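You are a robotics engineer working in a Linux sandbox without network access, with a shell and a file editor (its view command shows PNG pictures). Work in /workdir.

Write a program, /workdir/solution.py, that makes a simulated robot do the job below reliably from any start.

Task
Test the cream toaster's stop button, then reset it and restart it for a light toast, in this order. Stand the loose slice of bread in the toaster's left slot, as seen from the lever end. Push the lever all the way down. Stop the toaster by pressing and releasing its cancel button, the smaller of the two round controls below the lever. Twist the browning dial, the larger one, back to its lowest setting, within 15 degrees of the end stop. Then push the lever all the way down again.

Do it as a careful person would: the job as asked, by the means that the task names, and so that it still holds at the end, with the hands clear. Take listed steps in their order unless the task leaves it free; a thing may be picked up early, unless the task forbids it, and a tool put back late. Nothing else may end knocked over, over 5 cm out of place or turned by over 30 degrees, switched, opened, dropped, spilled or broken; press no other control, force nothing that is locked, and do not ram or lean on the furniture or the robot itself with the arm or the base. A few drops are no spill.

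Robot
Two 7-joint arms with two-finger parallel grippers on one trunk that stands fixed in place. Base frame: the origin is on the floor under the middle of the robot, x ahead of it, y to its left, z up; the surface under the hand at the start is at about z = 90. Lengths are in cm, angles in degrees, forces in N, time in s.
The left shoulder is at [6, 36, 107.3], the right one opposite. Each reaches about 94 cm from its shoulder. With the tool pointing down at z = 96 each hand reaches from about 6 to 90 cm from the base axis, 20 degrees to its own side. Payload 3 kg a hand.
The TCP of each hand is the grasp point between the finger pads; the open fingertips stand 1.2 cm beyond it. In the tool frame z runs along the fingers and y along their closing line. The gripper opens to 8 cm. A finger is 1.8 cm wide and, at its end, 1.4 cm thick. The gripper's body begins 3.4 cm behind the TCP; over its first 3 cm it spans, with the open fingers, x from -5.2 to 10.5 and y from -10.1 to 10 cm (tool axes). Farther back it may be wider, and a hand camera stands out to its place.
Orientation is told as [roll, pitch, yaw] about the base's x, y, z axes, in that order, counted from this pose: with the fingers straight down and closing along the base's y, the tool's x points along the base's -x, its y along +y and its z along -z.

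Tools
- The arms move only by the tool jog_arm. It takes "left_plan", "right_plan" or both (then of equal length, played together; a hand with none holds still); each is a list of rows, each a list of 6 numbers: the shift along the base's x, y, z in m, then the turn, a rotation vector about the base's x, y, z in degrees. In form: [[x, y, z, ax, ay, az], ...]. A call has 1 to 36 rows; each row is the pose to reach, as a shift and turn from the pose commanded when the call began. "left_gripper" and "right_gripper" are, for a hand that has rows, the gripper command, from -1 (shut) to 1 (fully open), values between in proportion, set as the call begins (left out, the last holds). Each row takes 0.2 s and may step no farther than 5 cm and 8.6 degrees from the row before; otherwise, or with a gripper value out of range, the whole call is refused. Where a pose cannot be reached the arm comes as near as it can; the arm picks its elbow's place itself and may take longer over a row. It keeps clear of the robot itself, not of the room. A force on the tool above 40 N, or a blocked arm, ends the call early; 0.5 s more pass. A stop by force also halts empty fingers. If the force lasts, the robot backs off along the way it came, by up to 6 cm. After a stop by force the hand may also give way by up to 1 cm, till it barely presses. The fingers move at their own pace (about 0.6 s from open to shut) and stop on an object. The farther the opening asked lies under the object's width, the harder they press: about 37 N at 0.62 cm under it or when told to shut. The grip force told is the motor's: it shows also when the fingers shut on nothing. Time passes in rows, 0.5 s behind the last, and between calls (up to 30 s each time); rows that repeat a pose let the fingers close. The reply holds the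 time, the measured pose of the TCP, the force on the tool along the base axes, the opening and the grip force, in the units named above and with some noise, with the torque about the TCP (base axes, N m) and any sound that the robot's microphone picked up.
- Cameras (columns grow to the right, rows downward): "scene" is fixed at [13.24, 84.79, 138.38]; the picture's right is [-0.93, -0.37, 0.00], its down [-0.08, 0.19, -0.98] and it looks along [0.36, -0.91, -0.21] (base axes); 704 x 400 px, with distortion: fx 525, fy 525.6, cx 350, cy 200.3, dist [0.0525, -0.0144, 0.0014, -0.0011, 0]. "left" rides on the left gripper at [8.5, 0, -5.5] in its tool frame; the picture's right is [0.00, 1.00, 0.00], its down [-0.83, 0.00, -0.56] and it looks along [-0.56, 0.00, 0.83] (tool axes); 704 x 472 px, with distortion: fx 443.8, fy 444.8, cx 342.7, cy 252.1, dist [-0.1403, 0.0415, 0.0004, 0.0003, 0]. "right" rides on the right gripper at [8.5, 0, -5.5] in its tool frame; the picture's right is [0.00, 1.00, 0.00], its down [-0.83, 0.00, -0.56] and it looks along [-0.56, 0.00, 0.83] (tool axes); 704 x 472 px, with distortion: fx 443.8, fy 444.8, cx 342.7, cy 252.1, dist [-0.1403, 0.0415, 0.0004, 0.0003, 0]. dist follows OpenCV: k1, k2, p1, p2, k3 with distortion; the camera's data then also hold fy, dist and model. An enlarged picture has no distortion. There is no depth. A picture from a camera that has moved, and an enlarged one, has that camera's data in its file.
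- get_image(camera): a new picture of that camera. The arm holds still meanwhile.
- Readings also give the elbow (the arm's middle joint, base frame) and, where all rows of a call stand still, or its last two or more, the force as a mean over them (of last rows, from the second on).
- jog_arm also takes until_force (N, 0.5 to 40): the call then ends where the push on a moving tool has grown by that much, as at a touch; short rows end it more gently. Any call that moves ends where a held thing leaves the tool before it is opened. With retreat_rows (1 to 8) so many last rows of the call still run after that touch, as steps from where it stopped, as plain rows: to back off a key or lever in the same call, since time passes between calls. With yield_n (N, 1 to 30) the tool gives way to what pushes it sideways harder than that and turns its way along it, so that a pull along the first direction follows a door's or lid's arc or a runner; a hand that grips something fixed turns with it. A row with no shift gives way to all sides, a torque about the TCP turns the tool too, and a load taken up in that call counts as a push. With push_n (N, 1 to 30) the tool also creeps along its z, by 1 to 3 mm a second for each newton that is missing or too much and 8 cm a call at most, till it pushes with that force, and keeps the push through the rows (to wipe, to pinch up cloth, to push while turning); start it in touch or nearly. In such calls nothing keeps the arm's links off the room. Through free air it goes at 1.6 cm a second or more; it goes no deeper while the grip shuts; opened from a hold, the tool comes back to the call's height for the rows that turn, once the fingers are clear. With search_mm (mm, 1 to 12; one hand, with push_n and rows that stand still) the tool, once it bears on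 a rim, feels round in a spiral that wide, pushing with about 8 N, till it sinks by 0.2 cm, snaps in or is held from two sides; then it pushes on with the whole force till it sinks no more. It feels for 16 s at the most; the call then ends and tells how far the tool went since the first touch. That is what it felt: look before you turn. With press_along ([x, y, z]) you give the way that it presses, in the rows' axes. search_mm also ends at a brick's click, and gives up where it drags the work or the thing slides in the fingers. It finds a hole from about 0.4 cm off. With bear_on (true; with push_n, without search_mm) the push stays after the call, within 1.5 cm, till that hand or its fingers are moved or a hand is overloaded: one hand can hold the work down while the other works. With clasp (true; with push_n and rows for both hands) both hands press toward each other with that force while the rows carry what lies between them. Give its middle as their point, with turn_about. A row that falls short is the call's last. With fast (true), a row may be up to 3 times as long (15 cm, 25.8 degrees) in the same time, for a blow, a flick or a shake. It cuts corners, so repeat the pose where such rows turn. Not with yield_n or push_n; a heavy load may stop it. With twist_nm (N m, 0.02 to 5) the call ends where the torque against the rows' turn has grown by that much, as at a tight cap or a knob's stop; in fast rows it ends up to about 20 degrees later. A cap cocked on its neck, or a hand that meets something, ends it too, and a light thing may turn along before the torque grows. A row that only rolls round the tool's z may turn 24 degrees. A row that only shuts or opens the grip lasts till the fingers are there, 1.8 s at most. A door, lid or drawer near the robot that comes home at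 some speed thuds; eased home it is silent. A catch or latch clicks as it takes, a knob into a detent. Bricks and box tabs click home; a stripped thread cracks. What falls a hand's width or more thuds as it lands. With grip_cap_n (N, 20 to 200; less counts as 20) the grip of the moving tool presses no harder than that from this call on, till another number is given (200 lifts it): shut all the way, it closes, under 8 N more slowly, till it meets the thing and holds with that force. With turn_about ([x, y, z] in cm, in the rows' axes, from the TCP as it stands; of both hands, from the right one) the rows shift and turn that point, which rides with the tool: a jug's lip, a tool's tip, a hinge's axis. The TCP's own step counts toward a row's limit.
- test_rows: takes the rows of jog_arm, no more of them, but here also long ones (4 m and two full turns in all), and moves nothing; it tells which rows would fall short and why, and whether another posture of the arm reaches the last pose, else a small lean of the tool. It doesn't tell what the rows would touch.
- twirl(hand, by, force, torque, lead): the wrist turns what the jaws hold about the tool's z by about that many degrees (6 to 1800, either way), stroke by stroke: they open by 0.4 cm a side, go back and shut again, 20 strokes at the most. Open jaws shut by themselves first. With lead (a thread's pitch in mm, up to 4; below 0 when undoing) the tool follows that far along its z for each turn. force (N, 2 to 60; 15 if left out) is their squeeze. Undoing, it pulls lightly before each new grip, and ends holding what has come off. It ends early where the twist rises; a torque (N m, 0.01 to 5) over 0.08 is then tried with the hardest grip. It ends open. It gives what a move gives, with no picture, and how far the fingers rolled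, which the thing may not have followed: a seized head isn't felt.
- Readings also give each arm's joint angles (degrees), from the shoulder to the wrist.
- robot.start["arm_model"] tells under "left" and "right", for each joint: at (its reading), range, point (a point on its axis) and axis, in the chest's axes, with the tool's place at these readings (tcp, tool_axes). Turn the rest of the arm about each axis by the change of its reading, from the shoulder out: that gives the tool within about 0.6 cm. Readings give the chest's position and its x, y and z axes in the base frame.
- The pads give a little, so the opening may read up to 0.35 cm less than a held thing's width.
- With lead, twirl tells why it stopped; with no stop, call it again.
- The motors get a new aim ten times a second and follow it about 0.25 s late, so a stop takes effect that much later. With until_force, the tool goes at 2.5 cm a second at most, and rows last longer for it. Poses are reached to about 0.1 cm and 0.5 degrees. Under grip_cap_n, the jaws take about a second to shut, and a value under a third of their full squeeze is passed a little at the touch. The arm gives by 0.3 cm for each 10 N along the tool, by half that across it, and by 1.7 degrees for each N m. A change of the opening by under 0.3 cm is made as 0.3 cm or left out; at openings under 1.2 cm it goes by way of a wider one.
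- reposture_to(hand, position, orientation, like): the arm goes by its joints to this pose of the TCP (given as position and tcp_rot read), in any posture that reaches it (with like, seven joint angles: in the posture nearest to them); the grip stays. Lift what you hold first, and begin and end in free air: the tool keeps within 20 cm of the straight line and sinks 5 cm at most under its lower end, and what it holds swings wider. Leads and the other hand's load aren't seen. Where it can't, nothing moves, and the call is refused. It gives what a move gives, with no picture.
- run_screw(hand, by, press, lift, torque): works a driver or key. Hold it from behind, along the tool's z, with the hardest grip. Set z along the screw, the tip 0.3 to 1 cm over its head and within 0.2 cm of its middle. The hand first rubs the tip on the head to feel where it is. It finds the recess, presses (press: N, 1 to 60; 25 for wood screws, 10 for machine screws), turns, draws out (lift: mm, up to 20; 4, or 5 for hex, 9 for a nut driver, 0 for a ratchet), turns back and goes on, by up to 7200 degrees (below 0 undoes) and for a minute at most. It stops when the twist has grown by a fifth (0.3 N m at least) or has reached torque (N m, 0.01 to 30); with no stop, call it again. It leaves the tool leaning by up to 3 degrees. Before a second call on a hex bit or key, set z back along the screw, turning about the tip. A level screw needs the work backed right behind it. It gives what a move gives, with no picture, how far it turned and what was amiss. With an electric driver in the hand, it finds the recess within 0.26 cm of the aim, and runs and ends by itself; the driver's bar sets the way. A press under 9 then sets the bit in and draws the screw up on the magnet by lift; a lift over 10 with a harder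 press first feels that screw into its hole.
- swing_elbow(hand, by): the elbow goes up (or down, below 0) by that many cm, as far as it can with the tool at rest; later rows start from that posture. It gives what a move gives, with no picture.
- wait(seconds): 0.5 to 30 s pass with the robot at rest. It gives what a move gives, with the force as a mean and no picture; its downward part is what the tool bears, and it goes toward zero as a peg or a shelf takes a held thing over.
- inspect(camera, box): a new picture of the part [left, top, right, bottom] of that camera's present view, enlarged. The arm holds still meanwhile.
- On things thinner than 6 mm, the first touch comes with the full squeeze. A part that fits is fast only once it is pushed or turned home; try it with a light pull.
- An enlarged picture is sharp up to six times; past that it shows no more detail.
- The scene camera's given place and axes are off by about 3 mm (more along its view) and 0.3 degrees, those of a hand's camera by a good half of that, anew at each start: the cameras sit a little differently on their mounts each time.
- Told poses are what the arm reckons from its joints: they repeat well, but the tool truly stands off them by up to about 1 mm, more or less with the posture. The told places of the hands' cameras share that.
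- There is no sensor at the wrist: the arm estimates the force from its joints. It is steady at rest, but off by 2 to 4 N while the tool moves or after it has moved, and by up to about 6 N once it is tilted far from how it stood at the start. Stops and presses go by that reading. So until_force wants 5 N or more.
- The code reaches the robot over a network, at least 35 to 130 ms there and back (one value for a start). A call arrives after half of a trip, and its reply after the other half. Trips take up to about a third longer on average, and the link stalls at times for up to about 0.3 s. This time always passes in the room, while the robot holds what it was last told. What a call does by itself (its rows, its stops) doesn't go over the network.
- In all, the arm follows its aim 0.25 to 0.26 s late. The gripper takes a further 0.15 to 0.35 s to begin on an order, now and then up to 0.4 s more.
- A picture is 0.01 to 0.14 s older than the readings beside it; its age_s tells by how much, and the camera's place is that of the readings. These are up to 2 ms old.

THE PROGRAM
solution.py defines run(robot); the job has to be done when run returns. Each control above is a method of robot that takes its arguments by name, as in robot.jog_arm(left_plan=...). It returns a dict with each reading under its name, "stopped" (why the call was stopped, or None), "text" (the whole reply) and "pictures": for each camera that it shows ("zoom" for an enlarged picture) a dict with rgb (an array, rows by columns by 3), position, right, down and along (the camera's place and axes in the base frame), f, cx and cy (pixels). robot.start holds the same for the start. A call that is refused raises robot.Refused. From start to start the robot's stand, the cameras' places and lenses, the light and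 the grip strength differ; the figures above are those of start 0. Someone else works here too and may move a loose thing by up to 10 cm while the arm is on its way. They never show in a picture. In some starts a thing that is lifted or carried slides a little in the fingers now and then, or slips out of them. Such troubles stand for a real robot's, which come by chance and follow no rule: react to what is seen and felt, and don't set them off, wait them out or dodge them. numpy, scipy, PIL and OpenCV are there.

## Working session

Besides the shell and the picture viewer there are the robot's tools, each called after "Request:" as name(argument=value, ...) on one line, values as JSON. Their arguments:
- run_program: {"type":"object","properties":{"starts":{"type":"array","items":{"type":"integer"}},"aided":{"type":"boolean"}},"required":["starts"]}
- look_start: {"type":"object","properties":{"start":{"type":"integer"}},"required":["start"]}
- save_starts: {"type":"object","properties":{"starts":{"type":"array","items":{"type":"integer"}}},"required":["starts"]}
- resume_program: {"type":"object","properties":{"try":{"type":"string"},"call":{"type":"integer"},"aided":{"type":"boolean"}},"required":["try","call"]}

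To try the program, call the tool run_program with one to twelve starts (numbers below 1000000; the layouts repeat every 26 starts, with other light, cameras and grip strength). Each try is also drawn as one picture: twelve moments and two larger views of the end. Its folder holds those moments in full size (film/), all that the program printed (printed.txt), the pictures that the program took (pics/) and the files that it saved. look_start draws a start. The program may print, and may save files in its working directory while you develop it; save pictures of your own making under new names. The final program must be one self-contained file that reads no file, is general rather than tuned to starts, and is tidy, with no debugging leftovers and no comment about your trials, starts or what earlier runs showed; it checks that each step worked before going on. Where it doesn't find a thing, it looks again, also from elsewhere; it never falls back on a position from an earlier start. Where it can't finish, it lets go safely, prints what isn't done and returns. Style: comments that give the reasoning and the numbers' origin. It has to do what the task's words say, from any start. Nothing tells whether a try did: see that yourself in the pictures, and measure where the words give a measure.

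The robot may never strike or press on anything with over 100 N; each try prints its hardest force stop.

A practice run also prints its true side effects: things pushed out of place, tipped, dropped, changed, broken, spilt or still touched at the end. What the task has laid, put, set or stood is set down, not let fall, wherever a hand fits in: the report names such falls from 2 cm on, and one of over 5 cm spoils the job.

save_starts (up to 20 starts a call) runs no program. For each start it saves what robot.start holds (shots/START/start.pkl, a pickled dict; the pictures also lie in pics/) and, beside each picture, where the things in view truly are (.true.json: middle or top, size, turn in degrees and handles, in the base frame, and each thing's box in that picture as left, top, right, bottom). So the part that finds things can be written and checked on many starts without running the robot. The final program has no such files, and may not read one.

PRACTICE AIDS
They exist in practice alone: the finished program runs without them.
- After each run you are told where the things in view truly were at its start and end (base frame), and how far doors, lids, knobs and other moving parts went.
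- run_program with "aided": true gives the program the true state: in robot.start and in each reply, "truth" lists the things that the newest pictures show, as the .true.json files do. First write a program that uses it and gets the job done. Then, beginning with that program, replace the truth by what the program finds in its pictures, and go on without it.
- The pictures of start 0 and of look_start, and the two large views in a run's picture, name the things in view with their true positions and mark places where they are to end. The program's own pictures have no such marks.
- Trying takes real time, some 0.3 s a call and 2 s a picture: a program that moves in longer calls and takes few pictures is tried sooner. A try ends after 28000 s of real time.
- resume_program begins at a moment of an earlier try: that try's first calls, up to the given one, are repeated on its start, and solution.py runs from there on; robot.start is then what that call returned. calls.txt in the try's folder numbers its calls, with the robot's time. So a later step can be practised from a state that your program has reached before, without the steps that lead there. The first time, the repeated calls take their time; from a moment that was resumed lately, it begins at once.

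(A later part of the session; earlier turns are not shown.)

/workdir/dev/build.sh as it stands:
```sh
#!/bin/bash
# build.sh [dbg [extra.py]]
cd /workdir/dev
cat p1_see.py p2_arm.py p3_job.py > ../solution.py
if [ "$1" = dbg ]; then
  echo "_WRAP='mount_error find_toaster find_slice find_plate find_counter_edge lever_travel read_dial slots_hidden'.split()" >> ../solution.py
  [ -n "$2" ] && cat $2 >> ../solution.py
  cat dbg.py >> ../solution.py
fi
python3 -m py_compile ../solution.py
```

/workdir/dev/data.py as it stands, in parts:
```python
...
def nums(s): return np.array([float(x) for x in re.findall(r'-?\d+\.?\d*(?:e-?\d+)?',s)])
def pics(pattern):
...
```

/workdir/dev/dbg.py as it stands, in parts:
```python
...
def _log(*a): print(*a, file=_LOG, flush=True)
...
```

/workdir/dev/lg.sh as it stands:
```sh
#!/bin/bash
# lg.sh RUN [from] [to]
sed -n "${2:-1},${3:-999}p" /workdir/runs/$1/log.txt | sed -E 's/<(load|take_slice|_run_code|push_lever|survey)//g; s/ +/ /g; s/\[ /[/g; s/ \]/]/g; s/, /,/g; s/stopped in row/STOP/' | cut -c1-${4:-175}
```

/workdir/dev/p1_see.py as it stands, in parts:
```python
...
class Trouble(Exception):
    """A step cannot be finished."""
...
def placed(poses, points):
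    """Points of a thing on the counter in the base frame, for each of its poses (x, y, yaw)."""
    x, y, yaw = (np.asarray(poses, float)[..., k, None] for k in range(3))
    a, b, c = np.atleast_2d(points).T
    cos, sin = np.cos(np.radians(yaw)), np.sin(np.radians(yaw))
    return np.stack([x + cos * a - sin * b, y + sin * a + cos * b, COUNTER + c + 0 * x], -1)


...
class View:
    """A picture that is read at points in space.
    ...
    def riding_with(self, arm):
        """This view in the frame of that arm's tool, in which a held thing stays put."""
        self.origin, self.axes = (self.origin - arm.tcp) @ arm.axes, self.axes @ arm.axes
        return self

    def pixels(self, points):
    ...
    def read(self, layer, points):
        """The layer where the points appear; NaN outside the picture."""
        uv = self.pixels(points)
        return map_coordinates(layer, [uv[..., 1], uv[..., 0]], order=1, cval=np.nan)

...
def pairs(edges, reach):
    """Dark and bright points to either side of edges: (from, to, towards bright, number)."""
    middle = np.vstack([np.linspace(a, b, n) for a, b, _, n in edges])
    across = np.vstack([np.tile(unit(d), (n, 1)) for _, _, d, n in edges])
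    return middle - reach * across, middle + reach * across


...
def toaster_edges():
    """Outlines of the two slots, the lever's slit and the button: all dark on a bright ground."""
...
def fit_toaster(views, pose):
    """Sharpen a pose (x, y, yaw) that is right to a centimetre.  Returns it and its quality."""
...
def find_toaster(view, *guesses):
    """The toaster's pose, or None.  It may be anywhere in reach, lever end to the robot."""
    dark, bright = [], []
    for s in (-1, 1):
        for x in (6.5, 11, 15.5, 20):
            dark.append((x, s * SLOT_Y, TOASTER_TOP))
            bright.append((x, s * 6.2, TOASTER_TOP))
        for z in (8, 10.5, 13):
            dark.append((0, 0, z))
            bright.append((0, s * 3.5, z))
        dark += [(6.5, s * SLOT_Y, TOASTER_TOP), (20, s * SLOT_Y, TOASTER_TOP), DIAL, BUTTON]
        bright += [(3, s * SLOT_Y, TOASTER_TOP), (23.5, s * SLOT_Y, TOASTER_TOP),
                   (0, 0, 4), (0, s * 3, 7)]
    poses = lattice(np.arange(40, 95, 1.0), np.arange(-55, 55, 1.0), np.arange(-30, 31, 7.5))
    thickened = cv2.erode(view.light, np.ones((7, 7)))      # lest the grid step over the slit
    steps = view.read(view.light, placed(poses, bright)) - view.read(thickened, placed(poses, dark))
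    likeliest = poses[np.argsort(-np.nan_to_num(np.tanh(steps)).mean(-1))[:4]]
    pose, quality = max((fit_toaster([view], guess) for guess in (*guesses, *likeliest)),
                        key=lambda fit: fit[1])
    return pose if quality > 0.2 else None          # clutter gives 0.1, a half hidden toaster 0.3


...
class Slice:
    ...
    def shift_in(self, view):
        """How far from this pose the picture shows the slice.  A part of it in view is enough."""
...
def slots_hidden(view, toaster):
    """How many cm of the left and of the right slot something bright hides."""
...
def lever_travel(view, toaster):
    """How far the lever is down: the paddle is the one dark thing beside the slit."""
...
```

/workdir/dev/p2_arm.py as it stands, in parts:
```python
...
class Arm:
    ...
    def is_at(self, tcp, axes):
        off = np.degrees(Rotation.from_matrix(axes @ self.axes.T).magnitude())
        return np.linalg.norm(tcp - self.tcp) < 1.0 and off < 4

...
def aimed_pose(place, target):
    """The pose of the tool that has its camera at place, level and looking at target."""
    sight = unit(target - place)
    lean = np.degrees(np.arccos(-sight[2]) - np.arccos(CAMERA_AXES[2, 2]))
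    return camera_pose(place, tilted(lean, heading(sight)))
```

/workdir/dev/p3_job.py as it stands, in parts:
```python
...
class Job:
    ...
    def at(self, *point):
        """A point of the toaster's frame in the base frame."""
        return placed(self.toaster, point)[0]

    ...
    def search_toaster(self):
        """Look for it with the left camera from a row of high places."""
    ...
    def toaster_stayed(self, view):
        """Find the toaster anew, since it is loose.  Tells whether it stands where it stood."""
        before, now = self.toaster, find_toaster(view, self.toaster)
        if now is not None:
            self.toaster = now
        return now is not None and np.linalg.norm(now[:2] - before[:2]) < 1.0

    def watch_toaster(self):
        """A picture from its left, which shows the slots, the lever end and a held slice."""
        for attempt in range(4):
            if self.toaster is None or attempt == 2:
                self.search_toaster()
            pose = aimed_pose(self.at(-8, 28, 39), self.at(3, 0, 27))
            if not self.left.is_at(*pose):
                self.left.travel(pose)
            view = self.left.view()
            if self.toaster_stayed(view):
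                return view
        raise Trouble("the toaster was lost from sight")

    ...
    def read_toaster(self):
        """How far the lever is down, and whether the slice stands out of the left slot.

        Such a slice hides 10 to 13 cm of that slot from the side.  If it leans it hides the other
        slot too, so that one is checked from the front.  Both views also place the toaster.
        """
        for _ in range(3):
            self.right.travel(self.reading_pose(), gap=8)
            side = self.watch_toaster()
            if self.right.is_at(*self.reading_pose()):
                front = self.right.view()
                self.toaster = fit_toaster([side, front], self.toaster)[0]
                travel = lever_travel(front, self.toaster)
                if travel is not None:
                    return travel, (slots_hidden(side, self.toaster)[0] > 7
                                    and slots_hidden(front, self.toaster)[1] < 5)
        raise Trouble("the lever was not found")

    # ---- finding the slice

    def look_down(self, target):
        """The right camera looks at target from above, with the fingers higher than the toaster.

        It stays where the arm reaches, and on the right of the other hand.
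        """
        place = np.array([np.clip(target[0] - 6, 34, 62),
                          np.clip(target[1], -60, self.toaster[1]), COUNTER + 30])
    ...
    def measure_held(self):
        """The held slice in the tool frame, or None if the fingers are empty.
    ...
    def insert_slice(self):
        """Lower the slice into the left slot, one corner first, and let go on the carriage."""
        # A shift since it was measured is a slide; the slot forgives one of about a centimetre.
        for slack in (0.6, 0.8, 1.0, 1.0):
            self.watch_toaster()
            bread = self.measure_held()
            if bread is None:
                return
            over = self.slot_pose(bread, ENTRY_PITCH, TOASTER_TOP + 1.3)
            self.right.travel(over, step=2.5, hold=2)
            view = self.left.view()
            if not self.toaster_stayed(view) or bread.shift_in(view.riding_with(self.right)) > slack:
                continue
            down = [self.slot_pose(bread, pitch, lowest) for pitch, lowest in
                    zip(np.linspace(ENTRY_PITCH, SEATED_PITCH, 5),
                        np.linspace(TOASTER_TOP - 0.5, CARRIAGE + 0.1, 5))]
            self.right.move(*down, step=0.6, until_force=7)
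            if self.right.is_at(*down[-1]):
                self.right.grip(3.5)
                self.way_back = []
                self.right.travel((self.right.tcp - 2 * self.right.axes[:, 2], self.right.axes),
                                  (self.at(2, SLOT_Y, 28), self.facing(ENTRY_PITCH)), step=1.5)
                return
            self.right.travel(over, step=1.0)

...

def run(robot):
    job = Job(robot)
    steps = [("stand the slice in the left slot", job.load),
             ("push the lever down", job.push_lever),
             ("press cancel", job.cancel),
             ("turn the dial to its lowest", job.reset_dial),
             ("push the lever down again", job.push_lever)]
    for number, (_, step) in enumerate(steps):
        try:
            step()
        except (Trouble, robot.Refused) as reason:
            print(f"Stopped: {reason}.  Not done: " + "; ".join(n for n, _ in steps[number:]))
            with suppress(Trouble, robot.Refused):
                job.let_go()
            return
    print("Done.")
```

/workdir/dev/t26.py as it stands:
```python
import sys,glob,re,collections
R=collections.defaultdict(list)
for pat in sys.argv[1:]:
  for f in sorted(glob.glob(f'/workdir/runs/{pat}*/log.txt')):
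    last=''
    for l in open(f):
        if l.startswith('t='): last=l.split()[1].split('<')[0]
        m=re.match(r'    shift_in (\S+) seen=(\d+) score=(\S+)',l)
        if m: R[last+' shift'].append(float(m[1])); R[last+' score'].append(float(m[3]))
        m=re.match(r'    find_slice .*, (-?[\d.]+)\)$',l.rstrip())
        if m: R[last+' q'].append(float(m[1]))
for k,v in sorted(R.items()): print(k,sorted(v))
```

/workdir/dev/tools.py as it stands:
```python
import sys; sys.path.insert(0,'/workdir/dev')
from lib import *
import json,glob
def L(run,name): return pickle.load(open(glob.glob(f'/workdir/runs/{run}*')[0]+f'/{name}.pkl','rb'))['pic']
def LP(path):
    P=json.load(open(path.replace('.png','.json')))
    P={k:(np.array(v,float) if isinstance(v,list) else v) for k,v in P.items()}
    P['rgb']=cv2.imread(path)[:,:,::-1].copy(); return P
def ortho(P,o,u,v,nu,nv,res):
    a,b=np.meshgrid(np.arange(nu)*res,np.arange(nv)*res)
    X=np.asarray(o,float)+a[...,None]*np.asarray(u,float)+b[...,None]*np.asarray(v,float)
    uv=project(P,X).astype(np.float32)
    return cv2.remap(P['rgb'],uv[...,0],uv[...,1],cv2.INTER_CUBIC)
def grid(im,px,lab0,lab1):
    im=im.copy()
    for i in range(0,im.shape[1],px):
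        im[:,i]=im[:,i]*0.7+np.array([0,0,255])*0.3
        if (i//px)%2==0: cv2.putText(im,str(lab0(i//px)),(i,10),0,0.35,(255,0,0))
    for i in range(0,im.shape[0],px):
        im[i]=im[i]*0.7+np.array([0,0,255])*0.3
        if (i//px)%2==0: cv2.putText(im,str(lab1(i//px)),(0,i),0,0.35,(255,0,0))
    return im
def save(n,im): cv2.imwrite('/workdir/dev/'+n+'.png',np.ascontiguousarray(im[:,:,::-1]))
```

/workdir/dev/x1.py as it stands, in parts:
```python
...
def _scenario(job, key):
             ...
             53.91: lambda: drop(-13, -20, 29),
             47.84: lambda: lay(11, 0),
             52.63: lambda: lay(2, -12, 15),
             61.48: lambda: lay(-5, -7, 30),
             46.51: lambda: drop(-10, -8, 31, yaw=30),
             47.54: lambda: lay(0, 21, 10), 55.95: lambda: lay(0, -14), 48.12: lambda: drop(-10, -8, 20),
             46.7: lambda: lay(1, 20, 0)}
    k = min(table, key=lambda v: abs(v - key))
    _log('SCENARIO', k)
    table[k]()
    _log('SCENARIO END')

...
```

Request:
run_program(starts=[31,33,34,36,37,38], aided=true)

```text
start 31: the program ran to its end; ended at 90 s after 50 calls; force stops 0; side effects: toaster lever was not taken as far as it goes; picture: runs/022_start31/film.png
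truly, at the start (base frame, cm): slice of bread middle [57.9, -35.0, 91.7]; toaster lever middle [83.1, -10.0, 102.6], slid to -0.0 (shut 0.0, open 7.6); toaster cancel button middle [72.5, -7.0, 93.8], slid to -0.0 (shut 0.0, open 0.2); toaster browning dial middle [72.2, -13.0, 93.8], turned to 100.0 degrees (shut 0.0, open 250.0); kernel cup middle [56.4, 15.2, 93.0], turned -120.0 degrees; popper hood middle [89.6, 40.0, 117.5], turned to -0.0 degrees (shut 0.0, open 105.0); popcorn bowl middle [68.0, 40.0, 95.0], turned -90.0 degrees; popper switch middle [84.8, 34.3, 95.0], slid to -0.0 (shut 0.0, open 0.2)
truly, at the end (base frame, cm): slice of bread middle [83.6, -7.7, 107.0]; toaster lever middle [83.1, -10.0, 102.6], slid to -0.0 (shut 0.0, open 7.6); toaster cancel button middle [72.5, -7.0, 93.8], slid to -0.0 (shut 0.0, open 0.2); toaster browning dial middle [72.2, -13.0, 93.8], turned to 100.0 degrees (shut 0.0, open 250.0); toaster middle [86.2, -10.0, 99.5], turned -90.0 degrees; pie plate middle [58.0, -35.0, 91.2], turned -90.0 degrees; popper switch middle [84.8, 34.3, 95.0], slid to -0.0 (shut 0.0, open 0.2)
truly, parts that move: toaster lever slides from 0 (shut) to 76 (open) mm: -0 at the start, -0 to -0 on the way, -0 at the end; toaster cancel button slides from 0 (shut) to 2 (open) mm: -0 at the start, -0 to -0 on the way, -0 at the end; toaster browning dial turns from 0 (shut) to 250 (open) degrees: 100 at the start, 100 to 100 on the way, 100 at the end; popper hood turns from 0 (shut) to 105 (open) degrees: -0 at the start, -0 to -0 on the way, -0 at the end; popper switch slides from 0 (shut) to 2 (open) mm: -0 at the start, -0 to -0 on the way, -0 at the end; pan cupboard drawer slides from 0 (shut) to 374 (open) mm: 0 at the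 start, 0 to 0 on the way, 0 at the end
Stopped: the toaster was lost from sight.  Not done: push the lever down; press cancel; turn the dial to its lowest; push the lever down again

start 33: the program ran to its end; ended at 272 s after 90 calls; force stops 0; side effects: none; picture: runs/022_start33/film.png
truly, at the start (base frame, cm): slice of bread middle [57.9, -30.0, 91.7]; toaster lever middle [83.1, -5.0, 102.6], slid to -0.0 (shut 0.0, open 7.6); toaster cancel button middle [72.5, -2.0, 93.8], slid to -0.0 (shut 0.0, open 0.2); toaster browning dial middle [72.2, -8.0, 93.8], turned to 100.0 degrees (shut 0.0, open 250.0); pie plate middle [58.0, -30.0, 91.2], turned -90.0 degrees; kernel cup middle [56.4, 20.2, 93.0], turned -120.0 degrees; bag of bread middle [87.7, -45.2, 96.3], turned -80.0 degrees
truly, at the end (base frame, cm): slice of bread middle [83.7, -1.8, 107.1]; toaster lever middle [83.1, -5.0, 102.6], slid to -0.0 (shut 0.0, open 7.6); toaster cancel button middle [72.5, -2.0, 93.8], slid to -0.0 (shut 0.0, open 0.2); toaster browning dial middle [72.2, -8.0, 93.8], turned to 0.1 degrees (shut 0.0, open 250.0); toaster middle [86.2, -5.0, 99.5], turned -90.0 degrees; pie plate middle [58.0, -30.0, 91.2], turned -90.0 degrees; kernel cup middle [56.4, 20.2, 93.0], turned -120.0 degrees; popper hood middle [89.6, 45.0, 117.5], turned to -0.0 degrees (shut 0.0, open 105.0); pan cupboard drawer middle [64.4, -10.2, 74.7], slid to 0.0 (shut 0.0, open 37.4)
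truly, parts that move: toaster lever slides from 0 (shut) to 76 (open) mm: -0 at the start, -0 to 75.5 on the way, -0 at the end; toaster cancel button slides from 0 (shut) to 2 (open) mm: -0 at the start, -0 to 0.8 on the way, -0 at the end; toaster browning dial turns from 0 (shut) to 250 (open) degrees: 100 at the start, -0 to 100 on the way, 0.1 at the end; popper hood turns from 0 (shut) to 105 (open) degrees: -0 at the start, -0 to -0 on the way, -0 at the end; pan cupboard drawer slides from 0 (shut) to 374 (open) mm: 0 at the start, 0 to 0 on the way, 0 at the end; popper switch slides from 0 (shut) to 2 (open) mm: -0 at the start, -0 to -0 on the way, -0 at the end
Done.

start 34: the program ran to its end; ended at 142 s after 78 calls; force stops 0; side effects: none; picture: runs/022_start34/film.png
truly, at the start (base frame, cm): slice of bread middle [57.9, -35.0, 91.7]; toaster lever middle [83.1, -10.0, 102.6], slid to -0.0 (shut 0.0, open 7.6); toaster cancel button middle [72.5, -7.0, 93.8], slid to -0.0 (shut 0.0, open 0.2); toaster browning dial middle [72.2, -13.0, 93.8], turned to 100.0 degrees (shut 0.0, open 250.0); kernel cup middle [56.4, 15.2, 93.0], turned -120.0 degrees; pie plate middle [58.0, -35.0, 91.2], turned -90.0 degrees; popcorn bowl middle [68.0, 40.0, 95.0], turned -90.0 degrees
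truly, at the end (base frame, cm): slice of bread middle [83.7, -7.0, 99.3]; toaster lever middle [83.1, -10.0, 95.1], slid to 7.54 (shut 0.0, open 7.6); toaster cancel button middle [72.5, -7.1, 93.8], slid to -0.0 (shut 0.0, open 0.2); toaster browning dial middle [72.2, -13.1, 93.8], turned to 0.0 degrees (shut 0.0, open 250.0); toaster middle [86.2, -10.0, 99.5], turned -90.0 degrees; pie plate middle [58.0, -35.0, 91.2], turned -90.0 degrees; kernel cup middle [56.4, 15.2, 93.0], turned -120.0 degrees; popper hood middle [89.6, 40.0, 117.5], turned to -0.0 degrees (shut 0.0, open 105.0); pan cupboard drawer middle [64.4, -15.2, 74.7], slid to 0.0 (shut 0.0, open 37.4)
truly, parts that move: toaster lever slides from 0 (shut) to 76 (open) mm: -0 at the start, -0 to 75.5 on the way, 75.4 at the end; toaster cancel button slides from 0 (shut) to 2 (open) mm: -0 at the start, -0 to 1.9 on the way, -0 at the end; toaster browning dial turns from 0 (shut) to 250 (open) degrees: 100 at the start, -0 to 100 on the way, 0 at the end; popper hood turns from 0 (shut) to 105 (open) degrees: -0 at the start, -0 to -0 on the way, -0 at the end; pan cupboard drawer slides from 0 (shut) to 374 (open) mm: 0 at the start, 0 to 0 on the way, 0 at the end; popper switch slides from 0 (shut) to 2 (open) mm: -0 at the start, -0 to -0 on the way, -0 at the end
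Done.

start 36: the program ran to its end; ended at 141 s after 78 calls; force stops 0; side effects: none; picture: runs/022_start36/film.png
truly, at the start (base frame, cm): slice of bread middle [57.9, -30.0, 91.7]; toaster lever middle [83.1, -5.0, 102.6], slid to -0.0 (shut 0.0, open 7.6); toaster cancel button middle [72.5, -2.0, 93.8], slid to -0.0 (shut 0.0, open 0.2); toaster browning dial middle [72.2, -8.0, 93.8], turned to 100.0 degrees (shut 0.0, open 250.0); kernel cup middle [56.4, 20.2, 93.0], turned -120.0 degrees; pie plate middle [58.0, -30.0, 91.2], turned -90.0 degrees
truly, at the end (base frame, cm): slice of bread middle [83.7, -1.8, 99.4]; toaster lever middle [83.1, -5.0, 95.1], slid to 7.54 (shut 0.0, open 7.6); toaster cancel button middle [72.5, -2.0, 93.8], slid to -0.0 (shut 0.0, open 0.2); toaster browning dial middle [72.2, -8.0, 93.8], turned to 0.0 degrees (shut 0.0, open 250.0); toaster middle [86.2, -5.0, 99.5], turned -90.0 degrees; pie plate middle [58.0, -30.0, 91.2], turned -90.0 degrees; kernel cup middle [56.4, 20.2, 93.0], turned -120.0 degrees; popper hood middle [89.6, 45.0, 117.5], turned to -0.0 degrees (shut 0.0, open 105.0); pan cupboard drawer middle [64.4, -10.2, 74.7], slid to 0.0 (shut 0.0, open 37.4)
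truly, parts that move: toaster lever slides from 0 (shut) to 76 (open) mm: -0 at the start, -0 to 75.5 on the way, 75.4 at the end; toaster cancel button slides from 0 (shut) to 2 (open) mm: -0 at the start, -0 to 1.3 on the way, -0 at the end; toaster browning dial turns from 0 (shut) to 250 (open) degrees: 100 at the start, -0 to 100.2 on the way, 0 at the end; popper hood turns from 0 (shut) to 105 (open) degrees: -0 at the start, -0 to -0 on the way, -0 at the end; pan cupboard drawer slides from 0 (shut) to 374 (open) mm: 0 at the start, 0 to 0 on the way, 0 at the end; popper switch slides from 0 (shut) to 2 (open) mm: -0 at the start, -0 to -0 on the way, -0 at the end
Done.

start 37: the program ran to its end; ended at 140 s after 78 calls; force stops 0; side effects: none; picture: runs/022_start37/film.png
truly, at the start (base frame, cm): slice of bread middle [57.9, -35.1, 91.7]; toaster lever middle [83.1, -10.0, 102.6], slid to -0.0 (shut 0.0, open 7.6); toaster cancel button middle [72.5, -7.0, 93.8], slid to -0.0 (shut 0.0, open 0.2); toaster browning dial middle [72.2, -13.0, 93.8], turned to 100.0 degrees (shut 0.0, open 250.0); kernel cup middle [56.4, 15.2, 93.0], turned -120.0 degrees; pie plate middle [58.0, -35.0, 91.2], turned -90.0 degrees
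truly, at the end (base frame, cm): slice of bread middle [83.8, -6.9, 99.3]; toaster lever middle [83.1, -10.0, 95.1], slid to 7.54 (shut 0.0, open 7.6); toaster cancel button middle [72.5, -7.1, 93.8], slid to -0.0 (shut 0.0, open 0.2); toaster browning dial middle [72.2, -13.1, 93.8], turned to 0.0 degrees (shut 0.0, open 250.0); toaster middle [86.2, -10.0, 99.5], turned -90.0 degrees; pie plate middle [58.0, -35.0, 91.2], turned -90.0 degrees; kernel cup middle [56.4, 15.2, 93.0], turned -120.0 degrees; pan cupboard drawer middle [64.4, -15.2, 74.7], slid to 0.0 (shut 0.0, open 37.4)
truly, parts that move: toaster lever slides from 0 (shut) to 76 (open) mm: -0 at the start, -0 to 75.5 on the way, 75.4 at the end; toaster cancel button slides from 0 (shut) to 2 (open) mm: -0 at the start, -0 to 1.3 on the way, -0 at the end; toaster browning dial turns from 0 (shut) to 250 (open) degrees: 100 at the start, -0 to 100.1 on the way, 0 at the end; popper hood turns from 0 (shut) to 105 (open) degrees: -0 at the start, -0 to -0 on the way, -0 at the end; pan cupboard drawer slides from 0 (shut) to 374 (open) mm: 0 at the start, 0 to 0 on the way, 0 at the end; popper switch slides from 0 (shut) to 2 (open) mm: -0 at the start, -0 to -0 on the way, -0 at the end
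Done.

start 38: the program ran to its end; ended at 142 s after 78 calls; force stops 0; side effects: none; picture: runs/022_start38/film.png
truly, at the start (base frame, cm): slice of bread middle [57.9, -30.0, 91.7]; toaster lever middle [83.1, -5.0, 102.6], slid to -0.0 (shut 0.0, open 7.6); toaster cancel button middle [72.5, -2.0, 93.8], slid to -0.0 (shut 0.0, open 0.2); toaster browning dial middle [72.2, -8.0, 93.8], turned to 100.0 degrees (shut 0.0, open 250.0); kernel cup middle [56.4, 20.2, 93.0], turned -120.0 degrees; popper hood middle [89.6, 45.0, 117.5], turned to -0.0 degrees (shut 0.0, open 105.0); popcorn bowl middle [68.0, 45.0, 95.0], turned -90.0 degrees; pie plate middle [58.0, -30.0, 91.2], turned -90.0 degrees; popper switch middle [84.8, 39.3, 95.0], slid to -0.0 (shut 0.0, open 0.2); toaster middle [86.2, -5.0, 99.5], turned -90.0 degrees; corn popper middle [87.3, 45.0, 102.6], turned -90.0 degrees
truly, at the end (base frame, cm): slice of bread middle [83.7, -1.9, 99.3]; toaster lever middle [83.1, -5.0, 95.1], slid to 7.54 (shut 0.0, open 7.6); toaster cancel button middle [72.5, -2.0, 93.8], slid to -0.0 (shut 0.0, open 0.2); toaster browning dial middle [72.2, -8.0, 93.8], turned to 0.0 degrees (shut 0.0, open 250.0); toaster middle [86.2, -5.0, 99.5], turned -90.0 degrees; pie plate middle [58.0, -30.0, 91.2], turned -90.0 degrees
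truly, parts that move: toaster lever slides from 0 (shut) to 76 (open) mm: -0 at the start, -0 to 75.5 on the way, 75.4 at the end; toaster cancel button slides from 0 (shut) to 2 (open) mm: -0 at the start, -0 to 1.5 on the way, -0 at the end; toaster browning dial turns from 0 (shut) to 250 (open) degrees: 100 at the start, -0 to 100.1 on the way, 0 at the end; popper hood turns from 0 (shut) to 105 (open) degrees: -0 at the start, -0 to -0 on the way, -0 at the end; popper switch slides from 0 (shut) to 2 (open) mm: -0 at the start, -0 to -0 on the way, -0 at the end; pan cupboard drawer slides from 0 (shut) to 374 (open) mm: 0 at the start, 0 to 0 on the way, 0 at the end
Done.
```

```bash
cd /workdir/dev; ./lg.sh 022_start31 1 999 170 | tail -42; echo; grep -E "WAIT|push_lever" ../runs/022_start33/log.txt | tail -18 | cut -c1-160; ls ../runs/022_start31/pics | tr '\n' ' '; python3 t26.py 022
```

```text
 PIC 8 inspect left ([65.9,-11.9,117.0],122.3)
 find_slice (mid=[2.7 -0.19 4.58] n=[0.04 0.99 -0.1] x=[-0.75 0.09 0.66] det=1,0.55)
t=55.7 insert_slice r p=[83.04 -6.85 120.68] e=0.10 r=[-0.2,-44.1,-5.6] F=[0.8,-1.5,-1.1] g=0.79/0.1 q=[9,33,22,68,-45,48,50] 
 PIC 9 get_image left ([84.0,-7.1,115.6],120.9)
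 find_toaster [72.85 -9.94 0.09]
 shift_in 0.31 seen=46 score=0.52
t=60.4 insert_slice r p=[84.08 -6.96 112.94] e=0.06 r=[0.2,-36.9,-5.2] F=[0.4,-0.1,2.0] g=0.79/0.1 q=[6,40,25,67,-43,49,48] 
t=62.6 grip<insert_slice r p=[84.09 -6.97 112.93] e=0.02 r=[0.2,-36.9,-5.2] F=[0.3,-0.2,2.2] g=3.49/0.1 q=[6,40,25,67,-43,49,48] 
t=64.7 insert_slice r p=[74.81 -7.15 118.] e=0.04 r=[0.1,-43.9,-0.1] F=[0.4,-0.5,-1.2] g=3.49/0.1 q=[1,17,26,96,-44,34,53] 
t=66.1 read_toaster r p=[61.82 -9.98 115.06] e=0.02 r=[0.1,-22.4,0.4] F=[1.3,-1.8,-0.7] g=7.99/0.1 q=[-4,-1,31,114,-12,47,33] 
 PIC 10 get_image left ([83.6,-7.7,107.0],112.5)
 find_toaster [72.41 -8.53 -3.97]
t=67.6 watch_toaster<read_toaster l p=[69.41 10.29 129.04] e=0.13 r=[-0.1,-34.4,-72.0] F=[-3.6,2.8,1.3] g=7.99/0.1 q=[7,12,9,80,28,70,-61] 
 PIC 11 get_image left ([83.6,-7.7,107.0],112.5)
 find_toaster [72.8 -9.72 -0.04]
t=70.9 search_toaster<watch_toaster<read_ l p=[44.96 10.01 130.] e=0.04 r=[0.2,-10.0,0.2] F=[-0.9,3.4,-0.2] g=7.99/0.1 q=[8,-22,22,108,3,84,29] 
 PIC 12 get_image left ([83.6,-7.7,107.0],112.5)
 find_toaster [72.63 -9.82 -0.16]
t=74.1 watch_toaster<read_toaster l p=[68.34 8.68 129.36] e=0.21 r=[-0.1,-34.0,-69.3] F=[-2.2,1.7,0.9] g=7.99/0.0 q=[10,10,9,82,27,68,-57] 
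 PIC 13 get_image left ([83.6,-7.7,107.0],112.5)
 find_toaster [72.75 -9.83 -0.3]
 PIC 14 get_image right ([83.6,-7.7,107.0],112.5)
 lever_travel 0.10
 slots_hidden [11.25,3.0]
 slots_hidden [14.75,0.25]
t=75.7 read_toaster r p=[61.89 -10.05 115.1] e=0.07 r=[0.0,-21.8,-0.5] F=[1.5,-0.7,0.5] g=7.99/0.2 q=[-4,-1,31,114,-13,48,34] 
 PIC 15 get_image left ([83.6,-7.7,107.0],112.5)
 find_toaster [72.44 -8.65 -3.69]
t=77.3 watch_toaster<read_toaster<push_le l p=[69.44 10.25 129.06] e=0.17 r=[0.1,-34.1,-72.3] F=[-1.0,2.9,0.7] g=7.99/0.1 q=[8,12,8,79,28,70,-62] 
 PIC 16 get_image left ([83.6,-7.7,107.0],112.5)
 find_toaster [72.8 -9.65 -0.62]
t=80.6 search_toaster<watch_toaster<read_ l p=[45. 10.03 130.] e=0.03 r=[0.0,-10.2,0.3] F=[-0.1,1.1,0.3] g=7.99/0.0 q=[10,-22,21,108,2,83,30] 
 PIC 17 get_image left ([83.6,-7.7,107.0],112.5)
 find_toaster [72.53 -9.86 -0.]
t=83.8 watch_toaster<read_toaster<push_le l p=[68.26 8.63 129.12] e=0.09 r=[0.0,-33.8,-68.6] F=[-1.4,2.9,1.6] g=7.99/0.1 q=[10,10,8,83,26,67,-57] 
 PIC 18 get_image left ([83.6,-7.7,107.0],112.5)
 find_toaster [72.39 -8.44 -3.47]
t=85.4 watch_toaster<read_toaster<push_le l p=[69.23 10.33 129.21] e=0.04 r=[0.1,-33.8,-72.3] F=[-1.5,1.4,0.6] g=7.99/0.2 q=[9,12,8,79,28,71,-62] 
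 PIC 19 get_image left ([83.6,-7.7,107.0],112.5)
 find_toaster [72.85 -9.55 0.35]
t=87.9 grip<let_go r p=[61.81 -10.04 115.1] e=0.08 r=[-0.1,-21.8,-0.4] F=[1.5,-1.4,0.6] g=7.99/0.0 q=[-4,-1,31,114,-13,48,34] 
t=89.6 let_go r p=[58.85 -9.98 122.49] e=0.05 r=[-0.1,-21.8,-0.4] F=[1.6,-1.5,-0.8] g=7.99/0.0 q=[-3,-8,30,110,-7,58,31] 

t=132.0 read_toaster<push_lever r p=[ 61.63  -4.88 115.16] e=0.11 r=[0.3, -22.0, -0.3] F=[-1.0, -1.0, 2.2] g=8.0/0.1 q=[-1, 4, 33, 108, -18, 51, 41] 
t=134.9 push_lever r p=[ 70.78  -4.94 109.23] e=0.08 r=[-0.1, -54.9, -0.3] F=[-0.5, -1.1, 4.9] g=0.0/16.7 q=[6, 16, 21, 108, -83, 26, 94] 
t=138.0 push_lever r p=[ 70.77  -5.04 100.56] e=0.07 r=[-0.5, -55.3, 0.5] F=[-0.7, -0.3, 5.9] g=0.0/16.6 q=[6, 24, 22, 108, -101, 27, 110] 
t=140.3 push_lever r p=[ 70.85  -4.99 100.26] e=0.96 r=[0.2, -55.5, -0.1] F=[0.0, 0.3, 7.3] g=0.0/16.8 q=[6, 24, 22, 107, -102, 27, 111] stopped in row 9 (right
t=142.1 push_lever r p=[ 64.73  -5.02 103.12] e=0.19 r=[0.1, -54.8, -0.4] F=[1.1, -0.8, 3.8] g=0.0/17.0 q=[6, 13, 23, 118, -97, 27, 111] 
t=143.8 read_toaster<push_lever r p=[ 61.59  -4.96 115.15] e=0.13 r=[0.1, -22.0, 0.1] F=[-0.1, 1.2, 2.4] g=8.0/0.2 q=[0, 4, 32, 109, -17, 50, 41] 
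WAIT 155.5 []
WAIT 166.1 []
WAIT 176.7 []
WAIT 187.3 ['heard: pop']
WAIT 198.0 []
WAIT 208.6 []
WAIT 219.2 []
WAIT 229.8 []
WAIT 240.4 []
WAIT 251.0 []
WAIT 261.7 []
WAIT 272.3 []
000_left.json 000_left.png 000_right.json 000_right.png 000_scene.json 000_scene.png 002_left.json 002_left.png 005_right.json 005_right.png 007_right.json 007_right.png 014_right.json 014_right.png 016_right.json 016_right.png 026_left.json 026_left.png 028_zoom.json 028_zoom.png 031_zoom.json 031_zoom.png 033_left.json 033_left.png 040_left.json 040_left.png 042_left.json 042_left.png 044_left.json 044_left.png 047_left.json 047_left.png 048_right.json 048_right.png 050_left.json 050_left.png 052_left.json 052_left.png 055_left.json 055_left.png 057_left.json 057_left.png 059_left.json 059_left.png insert_slice score [0.5, 0.52, 0.52, 0.54, 0.54, 0.54]
insert_slice shift [0.26, 0.27, 0.31, 0.31, 0.34, 0.34]
look_down q [0.71, 0.73, 0.73, 0.73, 0.73, 0.74, 0.74, 0.75, 0.75, 0.76, 0.77, 0.78]
measure_held q [0.54, 0.55, 0.56, 0.6, 0.61, 0.62]
push_slice score [0.7, 0.71, 0.72, 0.72, 0.74, 0.74]
push_slice shift [0.27, 0.37, 0.41, 0.41, 0.52, 0.53]
scoop_slice score [0.74, 0.76, 0.77, 0.77, 0.77, 0.77]
scoop_slice shift [0.15, 0.18, 0.21, 0.21, 0.28, 0.32]
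watch_toaster q [0.46, 0.69, 0.7, 0.7, 0.7, 0.72]
```

```bash
cd /workdir/dev; cat > t27.py <<'EOF'
exec(open('p1_see.py').read())
import tools as T, data
np.set_printoptions(precision=2,suppress=True,linewidth=190)
def view(d): return View(T.LP(d['file']),d['shift'],View(T.LP(d['first'])).grey)
ims=[]
for d in data.pics('022_start31'):
    if d['file'].endswith(('040_left.png','042_left.png')):
        v=view(d); im=cv2.resize(T.LP(d['file'])['rgb'],None,fx=2,fy=2,interpolation=cv2.INTER_CUBIC)
        for g,c in (((72.8,-10,0),(0,255,0)),((72.41,-8.53,-3.97),(255,0,0))):
            p,q=fit_toaster([v],np.array(g)); print(d['file'],g,p,q)
            e,_=pairs(toaster_edges(),0)
            for u in v.pixels(placed(g,e))*2+0.5: cv2.circle(im,tuple(int(x) for x in u),2,c,-1)
            dk,br=pairs(toaster_edges(),0.15)
            print(np.tanh(v.read(v.light,placed(p,br))-v.read(v.light,placed(p,dk))).round(1))
        ims.append(im[200:944,100:1000])
T.save('m1',np.hstack(ims))
EOF
python3 t27.py
```

```text
/workdir/runs/022_start31/pics/040_left.png (72.8, -10, 0) [72.42 -8.54 -3.99] 0.25531304
[ 0.1  0.3  0.7  0.8 -0.   0.1  0.1  0.1  0.  -0.   0.   0.8  0.2  0.3  0.3  0.7  0.8  0.7 -0.   0.1  0.5  0.5  0.5  0.5  0.6 -0.1  0.   0.   0.   0.   0.7  0.2  0.4  0.2 -0.2  0.   0.5
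  0.8  0.   0.4  0.   0.5  0.5  0.3  0.   0.2  0.4  0.5  0.5  0.5  0.6  0.3  0.   0.   0.   nan  nan  nan  nan  nan  nan  nan  nan]
/workdir/runs/022_start31/pics/040_left.png (72.41, -8.53, -3.97) [72.42 -8.55 -3.95] 0.25527906
[ 0.1  0.3  0.7  0.8 -0.   0.1  0.1  0.1  0.  -0.   0.   0.7  0.2  0.3  0.3  0.7  0.8  0.7 -0.   0.1  0.5  0.5  0.5  0.5  0.6 -0.1  0.   0.   0.   0.   0.7  0.2  0.4  0.2 -0.2  0.   0.4
  0.8  0.   0.4  0.   0.5  0.5  0.3  0.   0.2  0.4  0.5  0.5  0.5  0.6  0.3  0.   0.   0.   nan  nan  nan  nan  nan  nan  nan  nan]
/workdir/runs/022_start31/pics/042_left.png (72.8, -10, 0) [72.81 -9.72 -0.07] 0.23384838
[ 0.5  0.5  0.4  0.5  0.   0.3  0.3  0.1  0.1  0.   0.   0.5  0.9  0.9  0.9  0.1  0.1 -0.   0.1  0.2  0.2  0.3  0.3  0.4 -0.1  0.   0.   0.   0.   0.   0.6  0.6  0.1  0.1  0.1  0.1  0.6
  0.7 -0.3  0.1  0.7  0.  -0.1  0.1  0.3  0.3  0.3  0.3  0.3  0.2 -0.1 -0.3  0.2  0.3  0.3  0.3  0.7  0.6  0.1  nan  nan  nan  nan]
/workdir/runs/022_start31/pics/042_left.png (72.41, -8.53, -3.97) [72.8  -9.71 -0.05] 0.23380505
[ 0.5  0.6  0.4  0.5  0.   0.3  0.3  0.1  0.1  0.   0.   0.5  0.9  0.9  0.9  0.1  0.1 -0.   0.1  0.2  0.2  0.4  0.3  0.4 -0.1  0.   0.   0.   0.   0.   0.6  0.6  0.1  0.1  0.1  0.1  0.6
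  0.7 -0.3  0.1  0.7  0.  -0.1  0.1  0.3  0.3  0.3  0.2  0.2  0.1 -0.1 -0.3  0.2  0.3  0.3  0.3  0.7  0.6  0.1  nan  nan  nan  nan]
```

View /workdir/dev/m1.png

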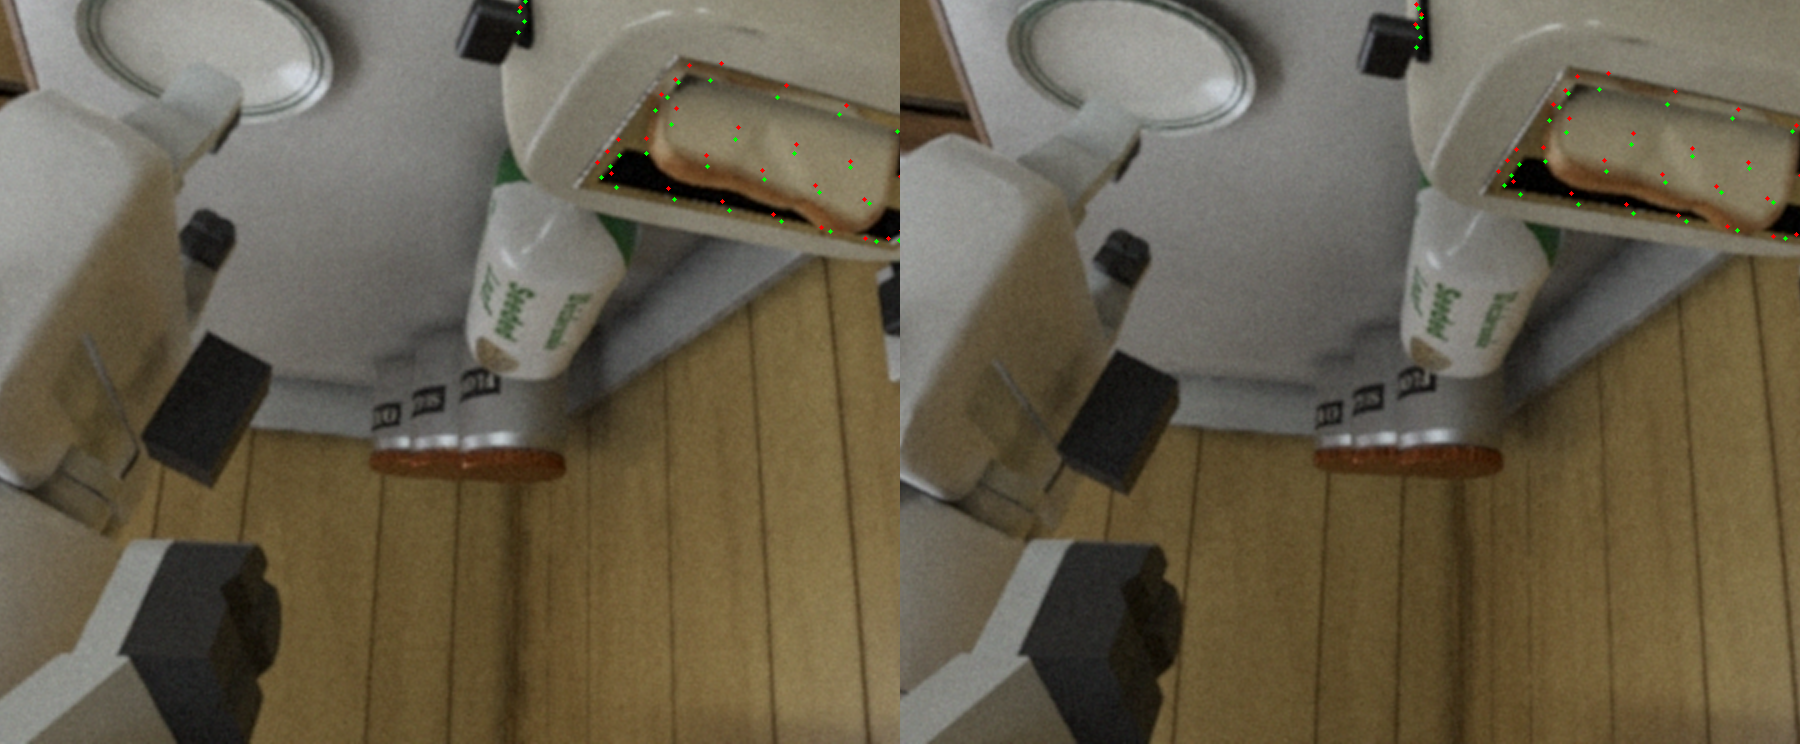

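```bash
cd /workdir/dev; cat > t28.py <<'EOF'
import sys
exec(open(sys.argv[1]).read().replace("    return pose if quality > 0.2 else None","    return pose, quality #"))
import tools as T, data, pickle, itertools, collections
from multiprocessing import Pool
np.set_printoptions(precision=2,suppress=True,linewidth=190)
def view(d): return View(T.LP(d['file']),d['shift'],View(T.LP(d['first'])).grey)
ST=np.array([(67.8,-15,0),(72.8,-5,0),(72.8,-10,0)])
J=[]
for run,g in itertools.groupby(list(data.pics('01[67]_*'))+list(data.pics('02[0-9]_*')),key=lambda d:d['run']):
    g=list(g); first=[a for d in g for a in d['after'] if a.startswith('find_toaster [')]
    if not first: continue
    t=ST[np.linalg.norm(ST[:,:2]-data.nums(first[0])[:2],axis=1).argmin()]
    for i,d in enumerate(g):
        if d['zoom']: continue
        lv=[a for a in d['after'] if a.startswith('lever_travel')]
        if d['cam']=='right' and lv:
            J.append(('front_'+('down' if 'None' not in lv[0] and float(lv[0].split()[1])>4 else 'up'),d,t,g[i-1]))
        elif d['cam']=='left' and any(a.startswith('find_toaster') for a in d['after']):
            J.append(('side_'+d['last'].split('<')[0],d,t,None))
def one(j):
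    k,d,t,s=j; v=view(d); p,q=find_toaster(v,t+(0.1,0.1,0.3)); out=[(k,d['file'],q,p-t)]
    if s is not None and s['cam']=='left':
        p,q=fit_toaster([view(s),v],p); out.append(('joint_'+k,d['file'],q,p-t))
    return out
with Pool(2) as p: R=sum(p.map(one,J,4),[])
for k in sorted({r[0] for r in R}):
    q=np.sort([r[2] for r in R if r[0]==k]); e=np.array([r[3] for r in R if r[0]==k])
    print(k,len(q),'min',q[:4],'med',np.median(q).round(2),'err',e.mean(0),e.std(0),np.abs(e).max(0))
EOF
time python3 t28.py p1_see.py
```

```text
front_down 22 min [0.43 0.46 0.46 0.47] med 0.49 err [ 0.06 -0.05  0.02] [0.08 0.09 0.18] [0.16 0.19 0.47]
front_up 56 min [0.53 0.53 0.53 0.53] med 0.57 err [ 0.06 -0.05  0.04] [0.1 0.1 0.2] [0.36 0.28 0.49]
joint_front_down 22 min [0.34 0.36 0.37 0.38] med 0.41 err [-0.06 -0.06 -0.04] [0.07 0.09 0.17] [0.16 0.19 0.44]
joint_front_up 56 min [0.36 0.38 0.4  0.4 ] med 0.44 err [-0.05 -0.06 -0.03] [0.07 0.1  0.19] [0.19 0.25 0.7 ]
side_grip 6 min [0.42 0.48 0.49 0.49] med 0.49 err [-0.03 -0.24 -0.18] [0.05 0.17 0.37] [0.08 0.45 0.95]
side_insert_slice 50 min [0.27 0.28 0.29 0.3 ] med 0.35 err [-0.04 -0.15 -0.21] [0.07 0.18 0.31] [0.22 0.51 1.1 ]
side_lay 14 min [0.43 0.43 0.43 0.44] med 0.48 err [-0.04 -0.15 -0.28] [0.07 0.19 0.2 ] [0.1  0.4  0.62]
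side_put_back 18 min [0.42 0.42 0.43 0.44] med 0.49 err [-0.04 -0.2  -0.25] [0.07 0.2  0.3 ] [0.13 0.5  0.96]
side_read_lever 30 min [0.27 0.28 0.28 0.32] med 0.38 err [-0.15 -0.14 -0.22] [0.24 0.19 0.47] [0.73 0.49 0.96]
side_read_toaster 49 min [0.26 0.26 0.27 0.27] med 0.35 err [-0.08  0.02 -0.42] [0.09 0.32 0.75] [0.38 1.46 4.  ]
side_scoop_slice 37 min [0.39 0.4  0.41 0.42] med 0.49 err [-0.04 -0.13 -0.2 ] [0.07 0.19 0.29] [0.21 0.43 0.97]
side_search_toaster 2 min [0.27 0.29] med 0.28 err [-0.21  0.16 -0.07] [0.05 0.02 0.08] [0.26 0.18 0.15]
side_watch_toaster 37 min [0.23 0.23 0.24 0.25] med 0.48 err [-0.04 -0.02 -0.3 ] [0.09 0.34 0.61] [0.4  1.55 3.47]
real	1m47.455s
user	3m14.953s
sys	0m13.890s
```

```bash
cd /workdir/dev; python3 - <<'EOF'
def sub(f, a, b):
    s=open(f).read(); assert s.count(a)==1,(f,a,s.count(a)); open(f,'w').write(s.replace(a,b))
f='p3_job.py'
s=open(f).read()
a=s.index('    def watch_toaster(self):'); b=s.index('    # ---- finding the slice')
s=s[:a]+'''    def side_view(self):
        """A picture from its left, which shows the slots, the lever end and a held slice."""
        pose = aimed_pose(self.at(-8, 28, 39), self.at(3, 0, 27))
        if not self.left.is_at(*pose):
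            self.left.travel(pose)
        return self.left.view()

    def locate_toaster(self):
        """Find it from the side, which is sure as long as nothing hides its slots."""
        for attempt in range(4):
            if self.toaster is None or attempt == 2:
                self.search_toaster()
            if self.toaster_stayed(self.side_view()):
                return
        raise Trouble("the toaster was lost from sight")

    def read_toaster(self):
        """How far the lever is down, and whether the slice stands out of the left slot.

        Such a slice hides 10 to 13 cm of that slot from the side, and much of the other one.  So
        it is the view from the front that finds the toaster and shows the right slot to be empty.
        """
        for attempt in range(5):
            if attempt == 3:
                self.search_toaster()
            self.right.travel(aimed_pose(self.at(-21, 0, 27), self.at(0, 0, 13)), gap=8)
            front = self.right.view()
            if self.toaster_stayed(front):
                side = self.side_view()
                self.toaster = fit_toaster([side, front], self.toaster)[0]
                travel = lever_travel(front, self.toaster)
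                if travel is not None:
                    return travel, (slots_hidden(side, self.toaster)[0] > 7
                                    and slots_hidden(front, self.toaster)[1] < 5)
        raise Trouble("the lever was not found")

'''+s[b:]
open(f,'w').write(s)
sub(f,'''            self.watch_toaster()
            bread = self.measure_held()
            if bread is None:
                return
''','''            bread = self.measure_held()
            if bread is None:
                return
            self.locate_toaster()
''')
sub(f,'''        self.watch_toaster()
        self.spot_slice''','''        self.locate_toaster()
        self.spot_slice''')
EOF
grep -n "watch_toaster\|reading_pose" p3_job.py; awk 'length>100{print FILENAME": "FNR": "length}' p1_see.py p2_arm.py p3_job.py; sed -n '/def measure_held/,/def push_lever/p' p3_job.py
```

```text
p3_job.py: 308: 101
    def measure_held(self):
        """The held slice in the tool frame, or None if the fingers are empty.

        The pinch twists it by some degrees, so it is shown to the left camera at two angles.
        """
        views = []
        for yaw in (45, 0):
            self.right.travel((self.at(-8, -2, 32), self.facing(ENTRY_PITCH, yaw)),
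                              step=2.5, swing=5, hold=2)
            views.append(self.left.view(self.right.tcp - 3.5 * Z, 10).riding_with(self.right))
        below = self.right.axes.T @ (-4.5 * Z)
        bread, quality = find_slice(views[::-1], below + PINCH / 2 * Y, turn(X, -90), (11, 11))
        return bread if quality > 0.23 else None    # a held slice gives over 0.35, clutter 0.1

    def slot_pose(self, bread, pitch, lowest):
        """The tool's pose that has the held slice in line with the left slot, this far down."""
        axes = turn(Z, 90 - heading(tilted(pitch) @ bread.normal)) @ tilted(pitch)
        points = bread.outline @ axes.T
        # The fingers are too thick for the slot, and their tips reach 1.5 below the TCP.
        z = max(lowest - points[:, 2].min(), TOASTER_TOP + 1.8)
        inside = points[points[:, 2] < max(points[:, 2].min() + 4, TOASTER_TOP + 1 - z)]
        x = SLOT_FROM + 1.0 + max(4.2, -inside[:, 0].min())
        y = SLOT_Y - (inside[:, 1].min() + inside[:, 1].max()) / 2
        return self.at(x, y, z), turn(Z, self.toaster[2]) @ axes

    def insert_slice(self):
        """Lower the slice into the left slot, one corner first, and let go on the carriage."""
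        # A shift since it was measured is a slide; the slot forgives one of about a centimetre.
        for slack in (0.6, 0.8, 1.0, 1.0):
            bread = self.measure_held()
            if bread is None:
                return
            self.locate_toaster()
            over = self.slot_pose(bread, ENTRY_PITCH, TOASTER_TOP + 1.3)
            self.right.travel(over, step=2.5, hold=2)
            view = self.left.view()
            if not self.toaster_stayed(view) or bread.shift_in(view.riding_with(self.right)) > slack:
                continue
            down = [self.slot_pose(bread, pitch, lowest) for pitch, lowest in
                    zip(np.linspace(ENTRY_PITCH, SEATED_PITCH, 5),
                        np.linspace(TOASTER_TOP - 0.5, CARRIAGE + 0.1, 5))]
            self.right.move(*down, step=0.6, until_force=7)
            if self.right.is_at(*down[-1]):
                self.right.grip(3.5)
                self.way_back = []
                self.right.travel((self.right.tcp - 2 * self.right.axes[:, 2], self.right.axes),
                                  (self.at(2, SLOT_Y, 28), self.facing(ENTRY_PITCH)), step=1.5)
                return
            self.right.travel(over, step=1.0)

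    def load(self):
        self.toaster = find_toaster(self.left.first_view)
        self.locate_toaster()
        self.spot_slice(self.right.first_view)
        for _ in range(4):
            self.take_slice()
            self.insert_slice()
            self.put_back()
            if self.read_toaster()[1]:
                return
        raise Trouble("the slice did not get into the slot")

    # ---- the controls

    def push_lever(self):
```

```bash
cd /workdir/dev; python3 - <<'EOF'
def sub(f, a, b):
    s=open(f).read(); assert s.count(a)==1,(f,a,s.count(a)); open(f,'w').write(s.replace(a,b))
sub('p3_job.py','''            view = self.left.view()
            if not self.toaster_stayed(view) or bread.shift_in(view.riding_with(self.right)) > slack:
''','''            side = self.left.view()
            stayed = self.toaster_stayed(side)
            if not stayed or bread.shift_in(side.riding_with(self.right)) > slack:
''')
s=open('x1.py').read()
s=s[:s.index('def run(robot):')].replace("    _log('SCENARIO', k)\n","    if abs(k - key) > 0.005: return\n    _log('SCENARIO', k)\n")+'''_ins = Job.insert_slice
_first = [True]
def _once(job):
    if _first:
        _first.pop()
        _scenario(job, job.right.robot.start['left_position'][0])
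    _ins(job)
Job.insert_slice = _once
'''
open('x1.py','w').write(s)
EOF
./build.sh dbg x1.py
```

```text
(no output)
```

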